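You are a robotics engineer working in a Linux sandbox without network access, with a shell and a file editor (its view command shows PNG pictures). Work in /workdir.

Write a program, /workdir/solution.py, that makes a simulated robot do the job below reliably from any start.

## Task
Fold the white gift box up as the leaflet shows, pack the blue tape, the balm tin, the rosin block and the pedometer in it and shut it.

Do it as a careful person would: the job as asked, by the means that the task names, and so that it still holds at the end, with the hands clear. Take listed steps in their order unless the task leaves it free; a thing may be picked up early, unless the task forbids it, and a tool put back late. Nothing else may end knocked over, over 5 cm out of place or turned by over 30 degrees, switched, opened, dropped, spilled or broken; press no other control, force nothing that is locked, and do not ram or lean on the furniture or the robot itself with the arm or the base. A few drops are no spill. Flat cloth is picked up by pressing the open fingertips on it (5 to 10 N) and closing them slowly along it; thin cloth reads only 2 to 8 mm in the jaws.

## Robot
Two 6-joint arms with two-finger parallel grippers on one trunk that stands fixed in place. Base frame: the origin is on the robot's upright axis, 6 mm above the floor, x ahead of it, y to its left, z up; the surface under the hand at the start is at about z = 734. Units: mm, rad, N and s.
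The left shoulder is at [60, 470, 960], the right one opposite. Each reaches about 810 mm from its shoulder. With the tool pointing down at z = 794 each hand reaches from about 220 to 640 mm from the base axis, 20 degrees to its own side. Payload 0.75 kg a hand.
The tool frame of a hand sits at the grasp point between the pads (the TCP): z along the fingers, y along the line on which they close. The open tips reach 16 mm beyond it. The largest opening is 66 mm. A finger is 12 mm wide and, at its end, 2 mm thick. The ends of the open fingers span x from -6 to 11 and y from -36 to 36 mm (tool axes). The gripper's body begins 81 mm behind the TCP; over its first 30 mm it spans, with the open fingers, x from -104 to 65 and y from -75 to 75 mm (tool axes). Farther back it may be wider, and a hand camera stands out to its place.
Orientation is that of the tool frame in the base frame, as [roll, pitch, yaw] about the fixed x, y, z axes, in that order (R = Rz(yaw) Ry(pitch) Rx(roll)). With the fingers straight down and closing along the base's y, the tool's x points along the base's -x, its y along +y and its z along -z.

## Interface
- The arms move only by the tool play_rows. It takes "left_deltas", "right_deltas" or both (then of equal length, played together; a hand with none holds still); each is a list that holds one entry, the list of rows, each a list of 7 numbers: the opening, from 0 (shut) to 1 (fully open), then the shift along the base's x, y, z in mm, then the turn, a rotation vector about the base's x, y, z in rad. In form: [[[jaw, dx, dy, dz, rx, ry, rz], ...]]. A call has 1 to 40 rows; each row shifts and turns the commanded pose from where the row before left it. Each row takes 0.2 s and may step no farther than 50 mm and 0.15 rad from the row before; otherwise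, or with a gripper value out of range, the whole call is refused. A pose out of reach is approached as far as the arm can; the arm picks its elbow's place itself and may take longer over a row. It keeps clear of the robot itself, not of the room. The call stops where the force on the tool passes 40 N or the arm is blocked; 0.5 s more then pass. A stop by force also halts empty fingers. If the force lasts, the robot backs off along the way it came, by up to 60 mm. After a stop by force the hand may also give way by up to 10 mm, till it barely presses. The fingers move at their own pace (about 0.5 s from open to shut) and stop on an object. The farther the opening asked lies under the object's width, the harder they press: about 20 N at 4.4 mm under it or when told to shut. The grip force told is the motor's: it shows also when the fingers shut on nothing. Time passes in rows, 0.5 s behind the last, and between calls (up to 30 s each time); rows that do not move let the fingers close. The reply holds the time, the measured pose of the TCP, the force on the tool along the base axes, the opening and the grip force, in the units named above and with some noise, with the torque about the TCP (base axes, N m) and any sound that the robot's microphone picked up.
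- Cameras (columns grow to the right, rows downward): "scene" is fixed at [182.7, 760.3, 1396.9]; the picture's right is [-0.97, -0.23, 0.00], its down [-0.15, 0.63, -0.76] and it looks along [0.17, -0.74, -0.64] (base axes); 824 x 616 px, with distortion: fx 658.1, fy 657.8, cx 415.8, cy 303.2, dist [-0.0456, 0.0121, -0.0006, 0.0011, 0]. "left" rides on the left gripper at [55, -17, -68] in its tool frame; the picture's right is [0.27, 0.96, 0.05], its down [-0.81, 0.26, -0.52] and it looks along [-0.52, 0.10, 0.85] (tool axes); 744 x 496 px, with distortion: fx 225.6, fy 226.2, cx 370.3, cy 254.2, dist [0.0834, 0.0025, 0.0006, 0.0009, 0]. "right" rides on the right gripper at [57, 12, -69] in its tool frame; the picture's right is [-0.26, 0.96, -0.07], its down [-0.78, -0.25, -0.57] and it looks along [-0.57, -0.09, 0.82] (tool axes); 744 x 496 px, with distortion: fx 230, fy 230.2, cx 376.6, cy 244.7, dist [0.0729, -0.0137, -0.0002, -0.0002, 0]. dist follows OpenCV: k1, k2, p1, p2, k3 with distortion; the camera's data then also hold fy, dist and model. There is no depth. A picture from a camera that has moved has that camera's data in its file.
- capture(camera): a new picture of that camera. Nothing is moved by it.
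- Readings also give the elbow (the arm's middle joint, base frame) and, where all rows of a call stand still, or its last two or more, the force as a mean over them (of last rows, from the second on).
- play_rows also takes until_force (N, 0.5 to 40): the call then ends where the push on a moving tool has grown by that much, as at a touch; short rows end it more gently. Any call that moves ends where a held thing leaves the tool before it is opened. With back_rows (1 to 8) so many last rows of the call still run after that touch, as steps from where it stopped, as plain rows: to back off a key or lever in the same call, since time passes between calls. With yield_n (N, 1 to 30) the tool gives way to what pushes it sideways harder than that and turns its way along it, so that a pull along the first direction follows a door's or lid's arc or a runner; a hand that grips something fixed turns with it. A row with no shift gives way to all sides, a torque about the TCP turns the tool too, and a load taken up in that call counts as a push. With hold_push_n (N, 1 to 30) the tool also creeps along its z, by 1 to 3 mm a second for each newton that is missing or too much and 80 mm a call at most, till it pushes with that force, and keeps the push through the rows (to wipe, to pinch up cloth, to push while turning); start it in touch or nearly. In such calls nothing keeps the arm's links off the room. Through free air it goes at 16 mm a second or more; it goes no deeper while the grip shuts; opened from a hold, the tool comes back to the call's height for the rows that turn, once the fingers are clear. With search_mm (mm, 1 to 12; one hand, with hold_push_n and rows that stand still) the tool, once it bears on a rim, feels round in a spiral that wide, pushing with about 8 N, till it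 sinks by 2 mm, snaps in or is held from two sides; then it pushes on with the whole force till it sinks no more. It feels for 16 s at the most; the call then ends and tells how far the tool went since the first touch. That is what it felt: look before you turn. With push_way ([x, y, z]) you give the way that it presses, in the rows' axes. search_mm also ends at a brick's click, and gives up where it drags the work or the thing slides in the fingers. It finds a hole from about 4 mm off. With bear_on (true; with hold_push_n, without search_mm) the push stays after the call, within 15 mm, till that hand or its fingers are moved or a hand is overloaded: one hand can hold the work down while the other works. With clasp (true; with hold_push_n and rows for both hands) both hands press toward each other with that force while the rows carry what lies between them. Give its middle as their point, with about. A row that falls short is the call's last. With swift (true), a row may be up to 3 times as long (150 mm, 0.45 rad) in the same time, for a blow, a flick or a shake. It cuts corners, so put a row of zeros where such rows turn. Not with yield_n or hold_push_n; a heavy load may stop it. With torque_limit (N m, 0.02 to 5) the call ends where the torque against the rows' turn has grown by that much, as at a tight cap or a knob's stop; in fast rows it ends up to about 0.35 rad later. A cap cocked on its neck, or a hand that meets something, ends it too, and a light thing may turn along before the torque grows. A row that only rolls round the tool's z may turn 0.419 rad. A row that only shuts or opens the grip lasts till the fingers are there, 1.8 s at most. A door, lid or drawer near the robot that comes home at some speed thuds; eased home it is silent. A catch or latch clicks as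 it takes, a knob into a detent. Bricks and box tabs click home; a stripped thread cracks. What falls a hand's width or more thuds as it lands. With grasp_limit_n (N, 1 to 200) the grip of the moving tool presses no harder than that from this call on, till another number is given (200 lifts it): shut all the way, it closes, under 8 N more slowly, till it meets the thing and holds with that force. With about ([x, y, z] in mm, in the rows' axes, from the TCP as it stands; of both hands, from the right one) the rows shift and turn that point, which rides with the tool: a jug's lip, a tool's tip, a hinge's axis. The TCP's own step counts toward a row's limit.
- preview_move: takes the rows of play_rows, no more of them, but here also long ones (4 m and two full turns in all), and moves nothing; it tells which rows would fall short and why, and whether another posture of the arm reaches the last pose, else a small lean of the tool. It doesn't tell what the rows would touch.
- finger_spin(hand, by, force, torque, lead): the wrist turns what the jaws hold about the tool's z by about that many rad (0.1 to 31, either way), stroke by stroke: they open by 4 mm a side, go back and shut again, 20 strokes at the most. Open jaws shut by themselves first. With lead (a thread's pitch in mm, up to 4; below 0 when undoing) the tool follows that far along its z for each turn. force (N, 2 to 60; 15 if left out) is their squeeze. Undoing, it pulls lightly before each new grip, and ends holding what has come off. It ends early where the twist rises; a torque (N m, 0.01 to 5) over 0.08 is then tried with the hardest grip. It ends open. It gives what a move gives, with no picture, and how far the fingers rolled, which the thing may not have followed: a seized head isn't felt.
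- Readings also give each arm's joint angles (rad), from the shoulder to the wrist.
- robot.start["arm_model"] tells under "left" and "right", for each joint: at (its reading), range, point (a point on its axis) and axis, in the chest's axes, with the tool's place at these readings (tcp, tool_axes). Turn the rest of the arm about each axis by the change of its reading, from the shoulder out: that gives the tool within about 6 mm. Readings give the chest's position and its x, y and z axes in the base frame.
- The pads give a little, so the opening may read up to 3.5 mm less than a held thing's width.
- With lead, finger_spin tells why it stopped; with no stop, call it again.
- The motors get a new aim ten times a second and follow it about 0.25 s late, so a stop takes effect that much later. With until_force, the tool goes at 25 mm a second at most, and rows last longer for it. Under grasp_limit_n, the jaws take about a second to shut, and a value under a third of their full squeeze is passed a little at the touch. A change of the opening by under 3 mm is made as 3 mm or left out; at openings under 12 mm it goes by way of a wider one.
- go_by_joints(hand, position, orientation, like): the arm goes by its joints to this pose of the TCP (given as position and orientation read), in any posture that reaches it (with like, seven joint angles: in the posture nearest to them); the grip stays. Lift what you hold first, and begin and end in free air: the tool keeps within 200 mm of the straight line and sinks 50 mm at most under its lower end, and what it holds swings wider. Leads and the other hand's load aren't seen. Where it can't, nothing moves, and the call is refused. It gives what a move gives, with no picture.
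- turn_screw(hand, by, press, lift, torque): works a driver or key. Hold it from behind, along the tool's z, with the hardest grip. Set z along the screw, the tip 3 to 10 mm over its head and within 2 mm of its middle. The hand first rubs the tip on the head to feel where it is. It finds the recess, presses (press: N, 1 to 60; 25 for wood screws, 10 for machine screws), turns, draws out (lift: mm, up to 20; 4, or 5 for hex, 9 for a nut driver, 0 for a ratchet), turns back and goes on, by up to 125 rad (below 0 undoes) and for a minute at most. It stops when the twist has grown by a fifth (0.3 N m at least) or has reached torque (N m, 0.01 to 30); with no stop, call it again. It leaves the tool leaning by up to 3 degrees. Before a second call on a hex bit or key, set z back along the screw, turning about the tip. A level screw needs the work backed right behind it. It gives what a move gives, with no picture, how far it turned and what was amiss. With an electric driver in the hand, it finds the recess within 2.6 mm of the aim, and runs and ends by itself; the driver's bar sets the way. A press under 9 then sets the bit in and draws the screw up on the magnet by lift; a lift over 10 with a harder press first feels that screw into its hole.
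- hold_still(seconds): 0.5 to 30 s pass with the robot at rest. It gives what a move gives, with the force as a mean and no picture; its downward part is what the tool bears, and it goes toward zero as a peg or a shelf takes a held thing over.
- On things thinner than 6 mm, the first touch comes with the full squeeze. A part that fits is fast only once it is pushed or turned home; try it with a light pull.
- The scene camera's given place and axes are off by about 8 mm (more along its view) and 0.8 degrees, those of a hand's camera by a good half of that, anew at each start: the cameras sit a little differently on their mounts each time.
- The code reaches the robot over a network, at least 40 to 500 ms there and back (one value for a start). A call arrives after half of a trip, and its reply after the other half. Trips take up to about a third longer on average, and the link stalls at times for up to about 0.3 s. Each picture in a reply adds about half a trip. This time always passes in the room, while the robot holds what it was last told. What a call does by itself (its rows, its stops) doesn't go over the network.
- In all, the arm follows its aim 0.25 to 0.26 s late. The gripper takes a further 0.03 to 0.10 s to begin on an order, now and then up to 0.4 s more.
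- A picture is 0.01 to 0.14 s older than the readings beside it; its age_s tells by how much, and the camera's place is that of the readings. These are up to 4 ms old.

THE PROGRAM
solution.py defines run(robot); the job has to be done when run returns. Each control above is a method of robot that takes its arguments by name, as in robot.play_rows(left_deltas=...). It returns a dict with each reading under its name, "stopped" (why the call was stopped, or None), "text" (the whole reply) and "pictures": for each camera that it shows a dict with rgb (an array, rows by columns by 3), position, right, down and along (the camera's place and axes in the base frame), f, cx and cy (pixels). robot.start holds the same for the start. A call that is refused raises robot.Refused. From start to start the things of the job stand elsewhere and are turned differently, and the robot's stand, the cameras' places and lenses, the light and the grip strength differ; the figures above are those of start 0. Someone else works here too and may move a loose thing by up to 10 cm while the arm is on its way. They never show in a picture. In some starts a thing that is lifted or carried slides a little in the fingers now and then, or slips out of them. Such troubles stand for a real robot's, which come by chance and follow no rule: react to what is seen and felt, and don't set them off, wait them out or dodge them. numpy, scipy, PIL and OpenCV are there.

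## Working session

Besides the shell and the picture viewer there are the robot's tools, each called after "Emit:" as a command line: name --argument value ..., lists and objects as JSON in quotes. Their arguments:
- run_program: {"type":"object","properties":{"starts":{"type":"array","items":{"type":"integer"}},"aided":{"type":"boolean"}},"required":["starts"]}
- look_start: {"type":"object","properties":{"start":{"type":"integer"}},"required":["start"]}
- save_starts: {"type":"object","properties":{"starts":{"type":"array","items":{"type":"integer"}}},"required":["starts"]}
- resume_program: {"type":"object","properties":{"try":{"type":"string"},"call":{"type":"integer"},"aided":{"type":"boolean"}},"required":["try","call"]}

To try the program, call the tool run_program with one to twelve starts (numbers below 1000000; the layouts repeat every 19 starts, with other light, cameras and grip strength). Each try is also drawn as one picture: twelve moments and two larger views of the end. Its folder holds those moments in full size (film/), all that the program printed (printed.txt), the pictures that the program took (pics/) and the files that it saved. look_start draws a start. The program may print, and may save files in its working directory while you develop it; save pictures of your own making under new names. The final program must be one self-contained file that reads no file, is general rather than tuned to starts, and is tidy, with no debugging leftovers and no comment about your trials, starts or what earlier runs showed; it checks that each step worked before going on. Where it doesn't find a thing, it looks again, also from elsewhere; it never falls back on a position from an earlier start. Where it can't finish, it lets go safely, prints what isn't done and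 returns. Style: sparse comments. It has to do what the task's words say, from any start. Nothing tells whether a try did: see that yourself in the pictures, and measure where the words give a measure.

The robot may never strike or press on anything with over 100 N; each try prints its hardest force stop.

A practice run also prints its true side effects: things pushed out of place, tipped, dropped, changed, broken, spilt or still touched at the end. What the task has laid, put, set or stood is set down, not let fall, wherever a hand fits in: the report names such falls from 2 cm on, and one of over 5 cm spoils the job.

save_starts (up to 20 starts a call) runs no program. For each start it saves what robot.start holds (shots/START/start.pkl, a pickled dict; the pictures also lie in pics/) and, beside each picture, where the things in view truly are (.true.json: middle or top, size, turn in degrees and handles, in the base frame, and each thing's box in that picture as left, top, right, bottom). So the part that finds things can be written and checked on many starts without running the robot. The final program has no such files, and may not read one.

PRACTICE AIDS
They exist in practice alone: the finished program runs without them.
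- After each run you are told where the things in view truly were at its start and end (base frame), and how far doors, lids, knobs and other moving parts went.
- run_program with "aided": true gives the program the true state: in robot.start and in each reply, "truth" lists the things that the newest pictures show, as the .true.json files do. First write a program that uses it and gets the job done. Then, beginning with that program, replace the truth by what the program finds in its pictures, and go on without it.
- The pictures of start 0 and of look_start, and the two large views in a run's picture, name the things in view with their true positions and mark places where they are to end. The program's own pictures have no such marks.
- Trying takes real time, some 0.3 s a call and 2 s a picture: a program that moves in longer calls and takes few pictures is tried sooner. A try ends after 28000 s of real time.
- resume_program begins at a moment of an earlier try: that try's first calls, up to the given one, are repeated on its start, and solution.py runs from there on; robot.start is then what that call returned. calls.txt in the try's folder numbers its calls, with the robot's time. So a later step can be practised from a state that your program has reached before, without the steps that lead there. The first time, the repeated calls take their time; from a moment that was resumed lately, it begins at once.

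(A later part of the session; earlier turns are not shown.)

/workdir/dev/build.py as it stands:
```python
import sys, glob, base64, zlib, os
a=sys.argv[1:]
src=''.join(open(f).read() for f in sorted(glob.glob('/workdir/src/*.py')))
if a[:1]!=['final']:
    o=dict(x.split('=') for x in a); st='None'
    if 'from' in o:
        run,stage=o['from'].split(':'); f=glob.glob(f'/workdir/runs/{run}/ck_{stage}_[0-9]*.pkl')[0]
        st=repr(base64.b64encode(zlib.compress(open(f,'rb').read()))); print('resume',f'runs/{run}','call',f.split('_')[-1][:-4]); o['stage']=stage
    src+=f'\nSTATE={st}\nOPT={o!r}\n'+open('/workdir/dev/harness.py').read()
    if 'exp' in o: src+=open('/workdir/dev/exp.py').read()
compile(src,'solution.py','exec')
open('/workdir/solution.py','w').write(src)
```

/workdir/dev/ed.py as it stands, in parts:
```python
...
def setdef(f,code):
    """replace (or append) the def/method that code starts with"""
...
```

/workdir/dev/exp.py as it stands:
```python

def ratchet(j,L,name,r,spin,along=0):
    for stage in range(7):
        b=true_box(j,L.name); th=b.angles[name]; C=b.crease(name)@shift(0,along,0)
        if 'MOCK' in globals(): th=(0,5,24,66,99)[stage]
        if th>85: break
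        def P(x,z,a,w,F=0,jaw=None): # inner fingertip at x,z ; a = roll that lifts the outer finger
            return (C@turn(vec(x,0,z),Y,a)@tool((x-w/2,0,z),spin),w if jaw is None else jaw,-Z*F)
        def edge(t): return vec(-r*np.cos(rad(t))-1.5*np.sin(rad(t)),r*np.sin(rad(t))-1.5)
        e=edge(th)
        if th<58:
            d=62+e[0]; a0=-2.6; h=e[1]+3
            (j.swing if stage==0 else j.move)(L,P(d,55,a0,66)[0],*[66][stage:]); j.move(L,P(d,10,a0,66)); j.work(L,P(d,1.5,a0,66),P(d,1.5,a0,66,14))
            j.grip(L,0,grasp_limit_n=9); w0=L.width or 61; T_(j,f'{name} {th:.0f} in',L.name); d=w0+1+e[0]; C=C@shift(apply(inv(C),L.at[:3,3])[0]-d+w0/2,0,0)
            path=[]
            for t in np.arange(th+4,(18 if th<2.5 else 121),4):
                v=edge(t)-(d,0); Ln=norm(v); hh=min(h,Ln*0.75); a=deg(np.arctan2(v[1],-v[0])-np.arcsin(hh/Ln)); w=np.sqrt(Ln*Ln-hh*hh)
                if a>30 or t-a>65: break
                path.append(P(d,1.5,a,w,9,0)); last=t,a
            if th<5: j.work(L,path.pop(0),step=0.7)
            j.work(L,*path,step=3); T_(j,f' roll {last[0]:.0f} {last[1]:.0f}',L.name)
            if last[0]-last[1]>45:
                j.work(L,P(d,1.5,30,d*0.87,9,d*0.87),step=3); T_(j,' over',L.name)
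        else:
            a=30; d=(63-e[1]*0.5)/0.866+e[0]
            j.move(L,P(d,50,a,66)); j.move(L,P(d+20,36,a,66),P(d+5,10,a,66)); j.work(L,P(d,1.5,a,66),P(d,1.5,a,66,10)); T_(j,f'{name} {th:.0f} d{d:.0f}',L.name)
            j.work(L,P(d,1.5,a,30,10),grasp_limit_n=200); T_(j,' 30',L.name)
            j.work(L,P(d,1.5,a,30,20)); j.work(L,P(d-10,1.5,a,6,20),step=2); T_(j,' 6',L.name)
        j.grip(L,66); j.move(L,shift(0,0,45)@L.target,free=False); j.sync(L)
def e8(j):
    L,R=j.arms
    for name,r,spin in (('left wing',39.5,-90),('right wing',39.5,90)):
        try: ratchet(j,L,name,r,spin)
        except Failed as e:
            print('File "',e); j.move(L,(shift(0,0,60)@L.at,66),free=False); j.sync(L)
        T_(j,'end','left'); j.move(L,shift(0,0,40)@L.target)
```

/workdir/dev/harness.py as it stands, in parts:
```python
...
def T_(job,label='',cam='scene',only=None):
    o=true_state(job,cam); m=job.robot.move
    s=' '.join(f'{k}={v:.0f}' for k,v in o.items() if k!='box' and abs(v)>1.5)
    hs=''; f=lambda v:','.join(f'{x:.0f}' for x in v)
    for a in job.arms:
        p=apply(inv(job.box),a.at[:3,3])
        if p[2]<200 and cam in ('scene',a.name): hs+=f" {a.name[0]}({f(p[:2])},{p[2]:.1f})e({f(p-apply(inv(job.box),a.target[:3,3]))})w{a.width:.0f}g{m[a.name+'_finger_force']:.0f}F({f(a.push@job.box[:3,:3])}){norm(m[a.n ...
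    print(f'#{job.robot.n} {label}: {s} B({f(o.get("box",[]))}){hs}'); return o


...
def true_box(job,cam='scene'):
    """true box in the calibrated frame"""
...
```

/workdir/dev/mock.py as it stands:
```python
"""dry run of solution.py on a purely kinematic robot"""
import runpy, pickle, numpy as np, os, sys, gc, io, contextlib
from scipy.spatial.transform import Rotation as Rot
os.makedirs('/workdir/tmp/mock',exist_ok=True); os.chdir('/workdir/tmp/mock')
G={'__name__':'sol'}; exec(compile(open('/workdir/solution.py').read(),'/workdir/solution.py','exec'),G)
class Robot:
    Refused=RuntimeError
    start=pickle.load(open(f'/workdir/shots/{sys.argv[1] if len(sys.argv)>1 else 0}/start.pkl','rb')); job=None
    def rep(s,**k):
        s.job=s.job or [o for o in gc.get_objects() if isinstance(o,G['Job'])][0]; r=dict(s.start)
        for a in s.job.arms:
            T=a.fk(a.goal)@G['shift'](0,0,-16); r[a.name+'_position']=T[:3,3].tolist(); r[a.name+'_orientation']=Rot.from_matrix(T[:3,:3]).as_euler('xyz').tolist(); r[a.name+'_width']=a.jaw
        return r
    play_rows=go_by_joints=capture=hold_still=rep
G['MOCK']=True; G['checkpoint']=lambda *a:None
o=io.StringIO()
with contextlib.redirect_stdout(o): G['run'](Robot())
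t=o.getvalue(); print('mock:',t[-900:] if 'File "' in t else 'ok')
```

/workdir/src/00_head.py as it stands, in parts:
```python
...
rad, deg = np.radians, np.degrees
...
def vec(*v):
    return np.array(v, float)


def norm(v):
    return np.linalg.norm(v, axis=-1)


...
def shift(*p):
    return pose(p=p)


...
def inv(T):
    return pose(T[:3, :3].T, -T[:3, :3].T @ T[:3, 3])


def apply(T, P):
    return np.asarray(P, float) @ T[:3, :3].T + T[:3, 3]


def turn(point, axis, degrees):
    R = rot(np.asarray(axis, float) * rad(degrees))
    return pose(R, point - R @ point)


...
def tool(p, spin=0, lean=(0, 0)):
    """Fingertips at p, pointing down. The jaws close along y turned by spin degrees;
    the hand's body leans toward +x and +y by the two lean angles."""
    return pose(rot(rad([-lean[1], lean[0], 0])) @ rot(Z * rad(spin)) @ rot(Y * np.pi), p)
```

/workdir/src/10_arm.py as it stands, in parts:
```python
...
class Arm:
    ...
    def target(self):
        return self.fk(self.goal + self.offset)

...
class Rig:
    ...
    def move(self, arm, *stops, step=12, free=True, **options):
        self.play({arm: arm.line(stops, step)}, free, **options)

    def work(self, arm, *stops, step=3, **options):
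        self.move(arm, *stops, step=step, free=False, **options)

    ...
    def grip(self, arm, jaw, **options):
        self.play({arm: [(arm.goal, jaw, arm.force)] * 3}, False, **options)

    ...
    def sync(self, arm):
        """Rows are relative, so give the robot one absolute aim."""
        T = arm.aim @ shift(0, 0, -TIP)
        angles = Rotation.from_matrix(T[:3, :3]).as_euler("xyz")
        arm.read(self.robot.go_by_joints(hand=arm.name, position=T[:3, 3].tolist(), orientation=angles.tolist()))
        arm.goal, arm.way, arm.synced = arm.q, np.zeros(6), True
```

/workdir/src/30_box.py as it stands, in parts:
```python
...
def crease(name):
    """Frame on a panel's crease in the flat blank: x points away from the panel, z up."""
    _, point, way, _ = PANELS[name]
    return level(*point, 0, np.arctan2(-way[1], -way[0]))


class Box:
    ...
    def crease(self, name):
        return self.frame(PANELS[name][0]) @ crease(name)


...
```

Emit:
resume_program --try "runs/010_start0" --call 57 --aided true

```text
start 0: the program ran to its end; ended at 505 s after 172 calls; force stops 0; side effects: none; picture: runs/023_start0/film.png
truly, at the start (base frame, mm): white gift box middle [390.0, 57.0, 735.0], turned -14.0 degrees; blue tape middle [272.0, -260.0, 748.0], turned 16.0 degrees; white gift box inside top [391.0, 58.0, 737.0], turned -14.0 degrees; balm tin middle [288.0, -204.0, 748.0], turned -5.0 degrees; rosin block middle [359.0, -218.0, 748.0], turned 115.0 degrees; pedometer middle [374.0, -292.0, 747.0], turned 23.0 degrees; white gift box left front ear middle [261.0, -28.0, 735.0], turned to -0.0 degrees (shut 90.0, open 0.0); white gift box front wall middle [364.0, -51.0, 735.0], turned to -0.0 degrees (shut 90.0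, open 0.0); white gift box left side middle [288.0, 81.0, 735.0], turned to 0.0 degrees (shut 90.0, open 0.0); white gift box wall top middle [358.0, -78.0, 735.0], turned to -0.0 degrees (shut 90.0, open 0.0); white gift box inner wall middle [352.0, -104.0, 735.0], turned to 0.0 degrees (shut 90.0, open 0.0); gift goods tray middle [313.0, -247.0, 739.0], turned -92.0 degrees; white gift box right front ear middle [467.0, -77.0, 735.0], turned to -0.0 degrees (shut 90.0, open 0.0); white gift box left back ear middle [314.0, 188.0, 735.0], turned to 0.0 degrees (shut 90.0, open 0.0); white gift box right side middle [493.0, 32.0, 735.0], turned to 0.0 degrees (shut 90.0, open 0.0); white gift box back wall middle [416.0, 164.0, 735.0], turned to -0.0 degrees (shut 90.0, open 0.0)
truly, at the end (base frame, mm): white gift box middle [388.0, 49.0, 735.0], turned -7.0 degrees; blue tape middle [272.0, -260.0, 748.0], turned 16.0 degrees; white gift box inside top [388.0, 51.0, 737.0], turned -7.0 degrees; balm tin middle [288.0, -204.0, 748.0], turned -5.0 degrees; rosin block middle [359.0, -218.0, 748.0], turned 115.0 degrees; pedometer middle [374.0, -292.0, 747.0], turned 23.0 degrees; white gift box right lid wing middle [508.0, 256.0, 735.0], turned to 0.2 degrees (shut 90.0, open 0.0); white gift box lid middle [413.0, 264.0, 735.0], turned to 0.0 degrees (shut 90.0, open 0.0); white gift box right back ear middle [505.0, 146.0, 735.0], turned to 0.0 degrees (shut 90.0, open 0.0); white gift box lid flap middle [425.0, 364.0, 735.0], turned to 0.3 degrees (shut 90.0, open 0.0); white gift box back wall middle [401.0, 159.0, 735.0], turned to -0.0 degrees (shut 90.0, open 0.0); white gift box left lid wing middle [319.0, 278.0, 735.0], turned to 0.1 degrees (shut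 90.0, open 0.0); gift box leaflet middle [690.0, 104.0, 866.0], turned -92.0 degrees; white gift box right side middle [492.0, 37.0, 735.0], turned to 0.0 degrees (shut 90.0, open 0.0); white gift box left back ear middle [296.0, 171.0, 735.0], turned to -0.0 degrees (shut 90.0, open 0.0); gift goods tray middle [313.0, -247.0, 739.0], turned -92.0 degrees
truly, parts that move: white gift box left front ear turns from 90 (shut) to 0 (open) degrees: -0 at the start, -0 to -0 on the way, -0 at the end; white gift box front wall turns from 90 (shut) to 0 (open) degrees: -0 at the start, -0 to -0 on the way, -0 at the end; white gift box left side turns from 90 (shut) to 0 (open) degrees: 0 at the start, 0 to 0 on the way, 0 at the end; white gift box wall top turns from 90 (shut) to 0 (open) degrees: -0 at the start, -0 to -0 on the way, -0 at the end; white gift box inner wall turns from 90 (shut) to 0 (open) degrees: 0 at the start, 0 to 0 on the way, -0 at the end; white gift box right front ear turns from 90 (shut) to 0 (open) degrees: -0 at the start, -0 to -0 on the way, -0 at the end; white gift box left back ear turns from 90 (shut) to 0 (open) degrees: 0 at the start, 0 to 0 on the way, -0 at the end; white gift box right side turns from 90 (shut) to 0 (open) degrees: 0 at the start, 0 to 0 on the way, 0 at the end
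#63 left wing 0 in:  B(390,56,735,-13,0) l(-89,231,-0.1)e(-1,1,-0)w58g8F(-1,-3,-14)16
#66  roll 16 8:  B(387,57,735,-13,0) l(-86,231,4.6)e(2,1,-1)w44g1F(-0,-0,-8)9
#75 left wing 0 in:  B(391,55,735,-14,0) l(-89,230,-0.2)e(-1,0,-0)w58g8F(-1,-3,-14)20
#78  roll 16 8:  B(387,57,735,-13,0) l(-88,231,4.4)e(1,1,-1)w42g0F(-1,-1,-7)10
#87 left wing 0 in:  B(391,55,735,-14,0) l(-89,231,-0.2)e(-1,1,-0)w57g8F(-1,-3,-14)16
#90  roll 16 8:  B(385,59,735,-12,0) l(-88,231,3.5)e(1,1,-2)w24g1F(-0,0,-6)6
#99 left wing 0 in:  B(393,54,735,-15,0) l(-89,231,-0.3)e(-1,1,-0)w58g7F(-1,-6,-14)16
#102  roll 16 8:  B(390,56,735,-14,0) l(-87,231,3.8)e(2,1,-2)w39g1F(-1,-0,-6)10
#111 left wing 0 in:  B(396,52,735,-15,0) l(-89,230,0.0)e(-1,0,0)w59g7F(-0,-2,-15)17
#114  roll 16 8:  B(393,54,735,-14,0) l(-87,231,4.3)e(2,1,-1)w47g1F(-1,-1,-7)12
#123 left wing 0 in:  B(397,53,735,-15,0) l(-89,231,-0.1)e(-1,1,-0)w58g8F(-1,-4,-14)15
#126  roll 16 8:  B(394,55,735,-14,0) l(-88,231,3.9)e(1,1,-2)w37g0F(-0,-1,-7)7
#135 left wing 0 in:  B(400,51,735,-16,0) l(-89,230,-0.1)e(-1,0,-0)w58g7F(-0,-3,-14)16
#138  roll 16 8:  B(396,54,735,-15,0) l(-88,231,4.0)e(1,1,-1)w38g0F(-1,0,-6)7
#142 end:  B(404,50,735,-16,0) l(-88,232,50.4)e(0,0,0)w66g0F(0,0,0)9
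#149 right wing 0 in:  B(404,50,735,-16,0) l(87,231,-1.2)e(-1,1,-1)w62g8F(-0,-1,-13)18
#152  roll 16 7:  B(405,50,735,-16,0) l(82,231,3.5)e(-6,1,-2)w48g1F(2,-2,-9)9
#161 right wing 0 in:  B(401,50,735,-15,0) l(87,231,-1.1)e(-1,1,-1)w63g8F(-0,-0,-13)19
#164  roll 16 7:  B(402,49,735,-15,0) l(82,232,3.6)e(-5,2,-2)w51g1F(2,-1,-9)13
#173 right wing 0 in:  B(398,50,735,-13,0) l(87,231,-1.3)e(-1,1,-1)w63g8F(-0,-0,-13)19
#176  roll 16 7:  B(401,49,735,-13,0) l(82,231,3.4)e(-5,1,-2)w47g1F(2,-1,-9)13
#185 right wing 0 in:  B(397,49,735,-12,0) l(87,231,-0.7)e(-1,1,-1)w63g7F(-0,0,-13)18
#188  roll 16 7:  B(400,49,735,-12,0) l(82,230,3.0)e(-6,0,-2)w41g1F(2,-1,-9)13
#197 right wing 0 in:  B(395,49,735,-11,0) l(87,230,-1.0)e(-1,0,-1)w62g8F(-0,1,-13)20
#200  roll 16 7:  B(396,50,735,-11,0) l(82,231,3.5)e(-5,1,-2)w49g1F(2,0,-9)13
#209 right wing 0 in:  B(393,50,735,-10,0) l(88,230,-1.0)e(0,0,-1)w62g8F(0,0,-13)20
#212  roll 16 7:  B(397,50,735,-10,0) l(83,231,3.3)e(-6,1,-2)w41g1F(2,1,-9)12
#221 right wing 0 in:  B(392,50,735,-8,0) l(87,230,-0.9)e(-1,-0,-1)w61g8F(-0,1,-13)19
#224  roll 16 7:  B(394,50,735,-9,0) l(82,231,3.2)e(-5,1,-2)w36g0F(2,-1,-9)10
#228 end:  B(388,49,735,-7,0) l(87,229,49.5)e(0,0,0)w66g0F(0,0,0)9
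```

```bash
cd /workdir && dev/p <<'EOF'
setdef('dev/exp.py','''
def e9(j):
    L,R=j.arms; first=True
    for name,r,spin,a0,F,g in (('left wing',39.5,-90,-2.6,12,10),('left wing',39.5,-90,-3.6,12,10),('right wing',39.5,-90+180,-2.6,12,10)):
        b=true_box(j,L.name); C=b.crease(name)
        def P(x,z,a,w,F=0,jaw=None):
            return (C@turn(vec(x,0,z),Y,a)@tool((x-w/2,0,z),spin),w if jaw is None else jaw,-Z*F)
        d=60-r
        (j.swing if first else j.move)(L,P(d,55,a0,66)[0],*[66][1-first:]); first=False
        j.move(L,P(d,10,a0,66)); j.work(L,P(d,1.5,a0,66),P(d,1.5,a0,66,3)); j.grip(L,60); j.work(L,P(d+3,1.5,a0,66,F,60)); T_(j,name,L.name)
        j.grip(L,0,grasp_limit_n=g); w=L.width or 60; T_(j,' in',L.name)
        for a in (-2,-1,0,2,5,9):
            j.work(L,P(d,1.5,a,w,F,0),step=0.7); o=T_(j,a,L.name)
            if L.width<w-6: break
        j.grip(L,66); j.move(L,shift(0,0,45)@L.target,free=False); j.sync(L)
''')
sub('dev/harness.py',"abs(v)>1.5","abs(v)>0.6")
EOF
python3 dev/build.py exp=e9 from=010_start0:calibrate_both && python3 dev/mock.py
```

```text
resume runs/010_start0 call 57
mock: ok
```

Emit:
resume_program --try "runs/010_start0" --call 57 --aided true

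```text
start 0: the program ran to its end; ended at 259 s after 62 calls; force stops 0; side effects: none; picture: runs/024_start0/film.png
truly, at the start (base frame, mm): white gift box middle [390.0, 57.0, 735.0], turned -14.0 degrees; blue tape middle [272.0, -260.0, 748.0], turned 16.0 degrees; white gift box inside top [391.0, 58.0, 737.0], turned -14.0 degrees; balm tin middle [288.0, -204.0, 748.0], turned -5.0 degrees; rosin block middle [359.0, -218.0, 748.0], turned 115.0 degrees; pedometer middle [374.0, -292.0, 747.0], turned 23.0 degrees; white gift box left front ear middle [261.0, -28.0, 735.0], turned to -0.0 degrees (shut 90.0, open 0.0); white gift box front wall middle [364.0, -51.0, 735.0], turned to -0.0 degrees (shut 90.0, open 0.0); white gift box left side middle [288.0, 81.0, 735.0], turned to 0.0 degrees (shut 90.0, open 0.0); white gift box wall top middle [358.0, -78.0, 735.0], turned to -0.0 degrees (shut 90.0, open 0.0); white gift box inner wall middle [352.0, -104.0, 735.0], turned to 0.0 degrees (shut 90.0, open 0.0); gift goods tray middle [313.0, -247.0, 739.0], turned -92.0 degrees; white gift box right front ear middle [467.0, -77.0, 735.0], turned to -0.0 degrees (shut 90.0, open 0.0); white gift box left back ear middle [314.0, 188.0, 735.0], turned to 0.0 degrees (shut 90.0, open 0.0); white gift box right side middle [493.0, 32.0, 735.0], turned to 0.0 degrees (shut 90.0, open 0.0); white gift box back wall middle [416.0, 164.0, 735.0], turned to -0.0 degrees (shut 90.0, open 0.0)
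truly, at the end (base frame, mm): white gift box middle [398.0, 50.0, 735.0], turned -12.0 degrees; blue tape middle [272.0, -260.0, 748.0], turned 16.0 degrees; white gift box inside top [398.0, 51.0, 737.0], turned -12.0 degrees; balm tin middle [288.0, -204.0, 748.0], turned -5.0 degrees; rosin block middle [359.0, -218.0, 748.0], turned 115.0 degrees; pedometer middle [374.0, -292.0, 747.0], turned 23.0 degrees; white gift box right lid wing middle [537.0, 244.0, 735.0], turned to 1.2 degrees (shut 90.0, open 0.0); white gift box lid middle [443.0, 261.0, 735.0], turned to 0.0 degrees (shut 90.0, open 0.0); white gift box right back ear middle [524.0, 135.0, 735.0], turned to 0.0 degrees (shut 90.0, open 0.0); white gift box lid flap middle [465.0, 360.0, 735.0], turned to 0.1 degrees (shut 90.0, open 0.0); white gift box back wall middle [421.0, 158.0, 735.0], turned to -0.0 degrees (shut 90.0, open 0.0); gift box leaflet middle [690.0, 104.0, 866.0], turned -92.0 degrees; white gift box left lid wing middle [351.0, 284.0, 735.0], turned to 1.2 degrees (shut 90.0, open 0.0); white gift box right side middle [501.0, 27.0, 735.0], turned to 0.0 degrees (shut 90.0, open 0.0); white gift box left back ear middle [318.0, 180.0, 735.0], turned to 0.0 degrees (shut 90.0, open 0.0); gift goods tray middle [313.0, -247.0, 739.0], turned -92.0 degrees
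truly, parts that move: white gift box left front ear turns from 90 (shut) to 0 (open) degrees: -0 at the start, -0 to -0 on the way, -0 at the end; white gift box front wall turns from 90 (shut) to 0 (open) degrees: -0 at the start, -0 to -0 on the way, -0 at the end; white gift box left side turns from 90 (shut) to 0 (open) degrees: 0 at the start, 0 to 0 on the way, 0 at the end; white gift box wall top turns from 90 (shut) to 0 (open) degrees: -0 at the start, -0 to -0 on the way, -0 at the end; white gift box inner wall turns from 90 (shut) to 0 (open) degrees: 0 at the start, 0 to 0 on the way, -0 at the end; white gift box right front ear turns from 90 (shut) to 0 (open) degrees: -0 at the start, -0 to -0 on the way, -0 at the end; white gift box left back ear turns from 90 (shut) to 0 (open) degrees: 0 at the start, 0 to 0 on the way, 0 at the end; white gift box right side turns from 90 (shut) to 0 (open) degrees: 0 at the start, 0 to 0 on the way, 0 at the end
#64 left wing:  B(392,56,735,-13,0) l(-90,230,-0.3)e(-3,-0,-0)w59g0F(1,2,-12)23
#66  in:  B(391,56,735,-13,0) l(-89,230,0.2)e(-2,-0,0)w56g10F(2,5,-13)20
#68 -2: Lw=1 B(391,56,735,-13,0) l(-89,230,0.4)e(-3,-0,-0)w56g9F(2,2,-13)25
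#70 -1: Lw=3 B(391,56,735,-13,0) l(-89,230,0.8)e(-3,-0,-0)w56g9F(1,4,-12)25
#72 0: Lw=4 B(391,56,735,-13,0) l(-89,230,1.3)e(-3,-0,-0)w56g9F(1,2,-12)26
#74 2: Lw=7 B(392,56,735,-13,0) l(-89,230,2.3)e(-3,-0,-0)w56g9F(2,3,-12)24
#76 5: Lw=12 B(392,56,735,-13,0) l(-88,230,3.9)e(-3,0,-0)w56g9F(2,1,-14)27
#78 9:  B(388,58,735,-12,0) l(-83,230,3.8)e(2,0,-2)w31g0F(-1,1,-8)13
#88 left wing:  B(398,53,735,-14,0) l(-95,230,-0.3)e(-8,0,0)w61g2F(4,4,-17)34
#90  in:  B(397,53,735,-14,0) l(-91,230,-0.3)e(-4,0,0)w51g10F(3,3,-16)26
#92 -2: Lw=2 B(399,53,735,-14,0) l(-89,230,0.5)e(-7,0,-0)w50g9F(3,4,-13)30
#94 -1: Lw=3 B(399,52,735,-14,0) l(-88,230,0.9)e(-6,0,-0)w50g9F(2,2,-13)28
#96 0: Lw=5 B(399,52,735,-14,0) l(-88,230,1.5)e(-6,0,-0)w50g9F(2,3,-13)27
#98 2: Lw=7 B(399,52,735,-14,0) l(-88,230,2.2)e(-6,0,-0)w50g9F(1,2,-11)26
#100 5: Lw=11 B(401,52,735,-14,0) l(-86,230,3.7)e(-4,0,-0)w50g10F(2,1,-13)26
#102 9: Lw=16 B(402,51,735,-14,0) l(-85,230,5.3)e(-3,-0,-0)w50g10F(1,1,-12)28
#112 right wing: Lw=1 B(407,50,735,-15,0) l(89,230,-0.8)e(2,-0,-1)w60g0F(-1,0,-11)25
#114  in: Lw=1 B(407,50,735,-15,0) l(89,230,-0.8)e(2,-0,-1)w60g10F(-1,0,-11)27
#116 -2: Rw=1 Lw=1 B(403,50,735,-14,0) l(87,230,-0.3)e(-0,0,-1)w54g6F(-0,0,-11)23
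```

```bash
cd /workdir && dev/p <<'EOF'
sub('dev/harness.py',"abs(v)>0.6","abs(v)>1.5")
setdef('dev/exp.py','''
def ratchet(j,L,name,r,spin,along=0):
    for stage in range(5):
        b=true_box(j,L.name); th=b.angles[name]; C=b.crease(name)@shift(0,along,0)
        if 'MOCK' in globals(): th=(0,12,24,66,99)[stage]
        if th>85: break
        def P(x,z,a,w,F=0,jaw=None): # inner fingertip at x,z ; a = roll that lifts the outer finger
            return (C@turn(vec(x,0,z),Y,a)@tool((x-w/2,0,z),spin),w if jaw is None else jaw,-Z*F)
        def edge(t): return vec(-r*np.cos(rad(t))-1.5*np.sin(rad(t)),r*np.sin(rad(t))-1.5)
        def outer(): return min((apply(inv(C)@L.at,(0,s*L.width/2,0)) for s in (-1,1)),key=lambda p:p[0])
        e=edge(th)
        if th<58:
            d=62+e[0]; a0=-2; h=e[1]+1.5
            (j.swing if stage==0 else j.move)(L,P(d,55,a0,66)[0],*[66][stage:])
            if th<5:
                j.move(L,P(d,14,-6,66)); j.work(L,P(d,5.4,-6,66),P(d,5.4,-6,66,4)); zt=outer()[2]
                j.work(L,P(d,5.4,0,66),P(d,1.5,0,66),P(d,1.5,0,66,13)); a0=-deg((outer()[2]-zt-0.3)/66)
                j.work(L,P(d,1.5,a0,66,13)); print(f'zt {zt:.1f} a0 {a0:.1f} over {outer()[2]-zt:.1f}',end=' ')
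            else: j.move(L,P(d,10,a0,66)); j.work(L,P(d,1.5,a0,66),P(d,1.5,a0,66,13))
            j.work(L,P(d,1.5,a0,61,13,0),step=30,grasp_limit_n=10); j.grip(L,0); w0=L.width or 61; T_(j,f'{name} {th:.0f} in',L.name); d=w0+1+e[0]; C=C@shift(apply(inv(C),L.target[:3,3])[0]-d+w0/2,0,0)
            path=[]
            for t in np.arange(th+6,(32 if th<2.5 else 121),4):
                v=edge(t)-(d,1.5); Ln=norm(v); hh=min(h,Ln*0.75); a=deg(np.arctan2(v[1],-v[0])-np.arcsin(hh/Ln)); w=np.sqrt(Ln*Ln-hh*hh)
                if a>30 or t-a>65: break
                path.append(P(d,1.5,a,w,9 if path else 12,0)); last=t,a
            if th<10: j.work(L,path.pop(0),step=1); j.grip(L,0,grasp_limit_n=15); T_(j,' 6',L.name)
            j.work(L,*path,step=3); o=T_(j,f' roll {last[0]:.0f} {last[1]:.0f}',L.name)
            if last[0]-last[1]>45:
                j.work(L,P(d,1.5,30,d*0.87,9,d*0.87),step=3); T_(j,' over',L.name)
        else:
            a=30; d=(63-e[1]*0.5)/0.866+e[0]
            j.move(L,P(d,50,a,66)); j.move(L,P(d+20,36,a,66),P(d+5,10,a,66)); j.work(L,P(d,1.5,a,66),P(d,1.5,a,66,10)); T_(j,f'{name} {th:.0f} d{d:.0f}',L.name)
            j.work(L,P(d,1.5,a,30,10),grasp_limit_n=200); T_(j,' 30',L.name)
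            j.work(L,P(d,1.5,a,30,20)); j.work(L,P(d-10,1.5,a,6,20),step=2); T_(j,' 6',L.name)
        j.grip(L,66); j.move(L,shift(0,0,45)@L.target,free=False); j.sync(L)
''')
EOF
python3 dev/build.py exp=e8 from=010_start0:calibrate_both && python3 dev/mock.py
```

```text
resume runs/010_start0 call 57
mock: ok
```

Emit:
resume_program --try "runs/010_start0" --call 57 --aided true

```text
start 0: the program ran to its end; ended at 441 s after 174 calls; force stops 0; side effects: none; picture: runs/025_start0/film.png
truly, at the start (base frame, mm): white gift box middle [390.0, 57.0, 735.0], turned -14.0 degrees; blue tape middle [272.0, -260.0, 748.0], turned 16.0 degrees; white gift box inside top [391.0, 58.0, 737.0], turned -14.0 degrees; balm tin middle [288.0, -204.0, 748.0], turned -5.0 degrees; rosin block middle [359.0, -218.0, 748.0], turned 115.0 degrees; pedometer middle [374.0, -292.0, 747.0], turned 23.0 degrees; white gift box left front ear middle [261.0, -28.0, 735.0], turned to -0.0 degrees (shut 90.0, open 0.0); white gift box front wall middle [364.0, -51.0, 735.0], turned to -0.0 degrees (shut 90.0, open 0.0); white gift box left side middle [288.0, 81.0, 735.0], turned to 0.0 degrees (shut 90.0, open 0.0); white gift box wall top middle [358.0, -78.0, 735.0], turned to -0.0 degrees (shut 90.0, open 0.0); white gift box inner wall middle [352.0, -104.0, 735.0], turned to 0.0 degrees (shut 90.0, open 0.0); gift goods tray middle [313.0, -247.0, 739.0], turned -92.0 degrees; white gift box right front ear middle [467.0, -77.0, 735.0], turned to -0.0 degrees (shut 90.0, open 0.0); white gift box left back ear middle [314.0, 188.0, 735.0], turned to 0.0 degrees (shut 90.0, open 0.0); white gift box right side middle [493.0, 32.0, 735.0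], turned to 0.0 degrees (shut 90.0, open 0.0); white gift box back wall middle [416.0, 164.0, 735.0], turned to -0.0 degrees (shut 90.0, open 0.0)
truly, at the end (base frame, mm): white gift box middle [369.0, 29.0, 735.0], turned 5.0 degrees; blue tape middle [271.0, -264.0, 748.0], turned 16.0 degrees; white gift box inside top [369.0, 30.0, 737.0], turned 5.0 degrees; balm tin middle [287.0, -207.0, 748.0], turned -5.0 degrees; rosin block middle [358.0, -221.0, 748.0], turned 116.0 degrees; pedometer middle [373.0, -295.0, 747.0], turned 24.0 degrees; white gift box right lid wing middle [444.0, 256.0, 735.0], turned to 0.0 degrees (shut 90.0, open 0.0); white gift box lid middle [349.0, 244.0, 735.0], turned to 0.0 degrees (shut 90.0, open 0.0); white gift box right back ear middle [464.0, 148.0, 735.0], turned to 0.0 degrees (shut 90.0, open 0.0); white gift box lid flap middle [340.0, 344.0, 735.0], turned to 0.1 degrees (shut 90.0, open 0.0); white gift box back wall middle [359.0, 139.0, 735.0], turned to -0.0 degrees (shut 90.0, open 0.0); white gift box left lid wing middle [253.0, 238.0, 735.0], turned to 0.1 degrees (shut 90.0, open 0.0); white gift box right side middle [474.0, 38.0, 735.0], turned to 0.0 degrees (shut 90.0, open 0.0); white gift box left back ear middle [254.0, 129.0, 735.0], turned to 0.0 degrees (shut 90.0, open 0.0); gift goods tray middle [312.0, -251.0, 739.0], turned -92.0 degrees; gift box leaflet middle [700.0, 100.0, 866.0], turned -94.0 degrees
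truly, parts that move: white gift box left front ear turns from 90 (shut) to 0 (open) degrees: -0 at the start, -0 to -0 on the way, 0 at the end; white gift box front wall turns from 90 (shut) to 0 (open) degrees: -0 at the start, -0 to -0 on the way, -0 at the end; white gift box left side turns from 90 (shut) to 0 (open) degrees: 0 at the start, 0 to 0 on the way, 0 at the end; white gift box wall top turns from 90 (shut) to 0 (open) degrees: -0 at the start, -0 to -0 on the way, -0 at the end; white gift box inner wall turns from 90 (shut) to 0 (open) degrees: 0 at the start, 0 to 0 on the way, 0 at the end; white gift box right front ear turns from 90 (shut) to 0 (open) degrees: -0 at the start, -0 to -0 on the way, -0 at the end; white gift box left back ear turns from 90 (shut) to 0 (open) degrees: 0 at the start, 0 to 0 on the way, 0 at the end; white gift box right side turns from 90 (shut) to 0 (open) degrees: 0 at the start, 0 to 0 on the way, 0 at the end
 over 0.7 #83 left wing 0 in:  B(398,54,735,-13,0) l(-90,230,0.7)e(-4,0,-0)w59g8F(1,-0,-14)25
#86  6: Lw=4 B(398,54,735,-13,0) l(-89,231,1.8)e(-3,1,-0)w59g16F(-0,-0,-11)24
#88  roll 30 17:  B(395,56,735,-12,0) l(-85,232,4.3)e(-1,2,-6)w9g0F(-0,-0,-0)7
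zt -1.3 a0 -1.4 over 1.1 #100 left wing 0 in:  B(404,51,735,-14,0) l(-89,231,0.7)e(-4,1,-0)w59g10F(1,-1,-14)25
#103  6: Lw=4 B(404,51,735,-14,0) l(-89,231,1.5)e(-3,1,-1)w59g16F(1,-0,-12)23
#105  roll 30 17:  B(402,53,735,-13,0) l(-84,231,4.1)e(-0,1,-6)w14g0F(-0,-0,-1)13
zt -1.6 a0 -1.7 over 0.8 #117 left wing 0 in:  B(411,48,735,-15,0) l(-89,231,0.4)e(-4,1,-0)w60g9F(1,-1,-14)21
#120  6: Lw=5 B(411,48,735,-15,0) l(-89,231,1.9)e(-3,1,-0)w60g16F(0,-2,-12)23
#122  roll 30 16:  B(409,49,735,-14,0) l(-85,231,4.6)e(-1,1,-5)w19g1F(-0,0,-2)13
zt -1.6 a0 -1.6 over 0.7 #134 left wing 0 in:  B(417,44,735,-16,0) l(-88,231,0.3)e(-3,1,-0)w61g10F(1,-2,-13)25
#137  6: Lw=5 B(417,44,735,-16,0) l(-88,231,1.6)e(-2,1,-0)w60g16F(-0,-2,-11)21
#139  roll 30 16:  B(415,46,735,-14,0) l(-84,231,4.2)e(-0,1,-6)w18g0F(-1,-1,-1)14
#143 end:  B(425,40,735,-17,0) l(-84,231,54.3)e(0,0,0)w66g0F(0,0,0)8
zt -2.5 a0 -1.9 over 0.8 #153 right wing 0 in:  B(421,40,735,-16,0) l(84,230,-0.5)e(-2,-0,-1)w52g9F(-1,0,-12)10
#156  6:  B(423,40,735,-16,0) l(83,230,0.8)e(-3,-0,-1)w21g0F(0,-0,-11)16
#158  roll 30 19:  B(421,41,735,-15,0) l(76,231,1.0)e(-7,1,-9)w0g10F(1,-0,-5)20
zt -1.9 a0 -1.8 over 0.3 #170 right wing 0 in:  B(413,38,735,-11,0) l(86,230,-0.3)e(0,0,-1)w63g9F(-1,0,-11)24
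#173  6:  B(416,37,735,-12,0) l(82,230,0.7)e(-4,0,-1)w29g2F(0,-0,-11)8
#175  roll 30 16:  B(416,38,735,-11,0) l(76,232,1.0)e(-7,2,-9)w0g8F(-1,1,-2)17
zt -2.3 a0 -2.3 over -0.1 #187 right wing 1 in: Rw=2 B(406,37,735,-8,0) l(86,230,-0.5)e(1,0,-1)w63g10F(-1,0,-11)20
#190  6:  B(408,36,735,-8,0) l(82,230,1.0)e(-4,0,-1)w27g2F(-0,0,-11)9
#192  roll 31 16:  B(408,38,735,-8,0) l(76,232,1.1)e(-7,2,-9)w0g0F(1,0,-3)18
zt -2.3 a0 -2.3 over 0.2 #204 right wing 1 in: Rw=2 B(398,36,735,-5,0) l(86,230,-0.3)e(0,0,-1)w60g10F(-2,0,-11)20
#207  6:  B(393,36,735,-4,0) l(82,231,1.1)e(-4,1,-1)w26g1F(0,0,-11)12
#209  roll 31 16:  B(392,36,735,-3,0) l(77,233,1.2)e(-7,3,-9)w0g6F(1,1,-2)16
zt -1.9 a0 -2.0 over 0.6 #221 right wing 0 in:  B(377,30,735,3,0) l(84,231,0.5)e(-2,1,0)w39g4F(-0,0,-12)3
#224  6:  B(377,31,735,2,0) l(82,231,1.1)e(-4,1,-1)w0g14F(-1,-1,-11)3
#226  roll 30 25:  B(377,33,735,3,0) l(79,235,1.6)e(-5,5,-8)w0g15F(0,-0,-1)14
#230 end:  B(369,29,735,5,0) l(84,229,55.3)e(0,0,0)w66g0F(0,0,0)9
```

```bash
cd /workdir; wc -l src/*.py dev/*.py; ls runs
```

```text
   91 src/00_head.py
  210 src/10_arm.py
   98 src/20_view.py
   97 src/30_box.py
   56 src/40_survey.py
   92 src/50_job.py
   12 dev/build.py
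   21 dev/ed.py
   61 dev/exp.py
   39 dev/flat.py
   72 dev/harness.py
   27 dev/kin0.py
   28 dev/kin1.py
    4 dev/lib.py
   18 dev/mock.py
   32 dev/probe.py
   11 dev/util.py
  969 total
002_start9
003_start9
004_start0
004_start16
004_start2
005_start0
005_start16
006_start0
007_start0
008_start0
009_start0
010_start0
011_start0
012_start0
013_start0
014_start0
015_start0
016_start0
017_start0
018_start0
019_start0
020_start0
021_start0
022_start0
023_start0
024_start0
025_start0
```

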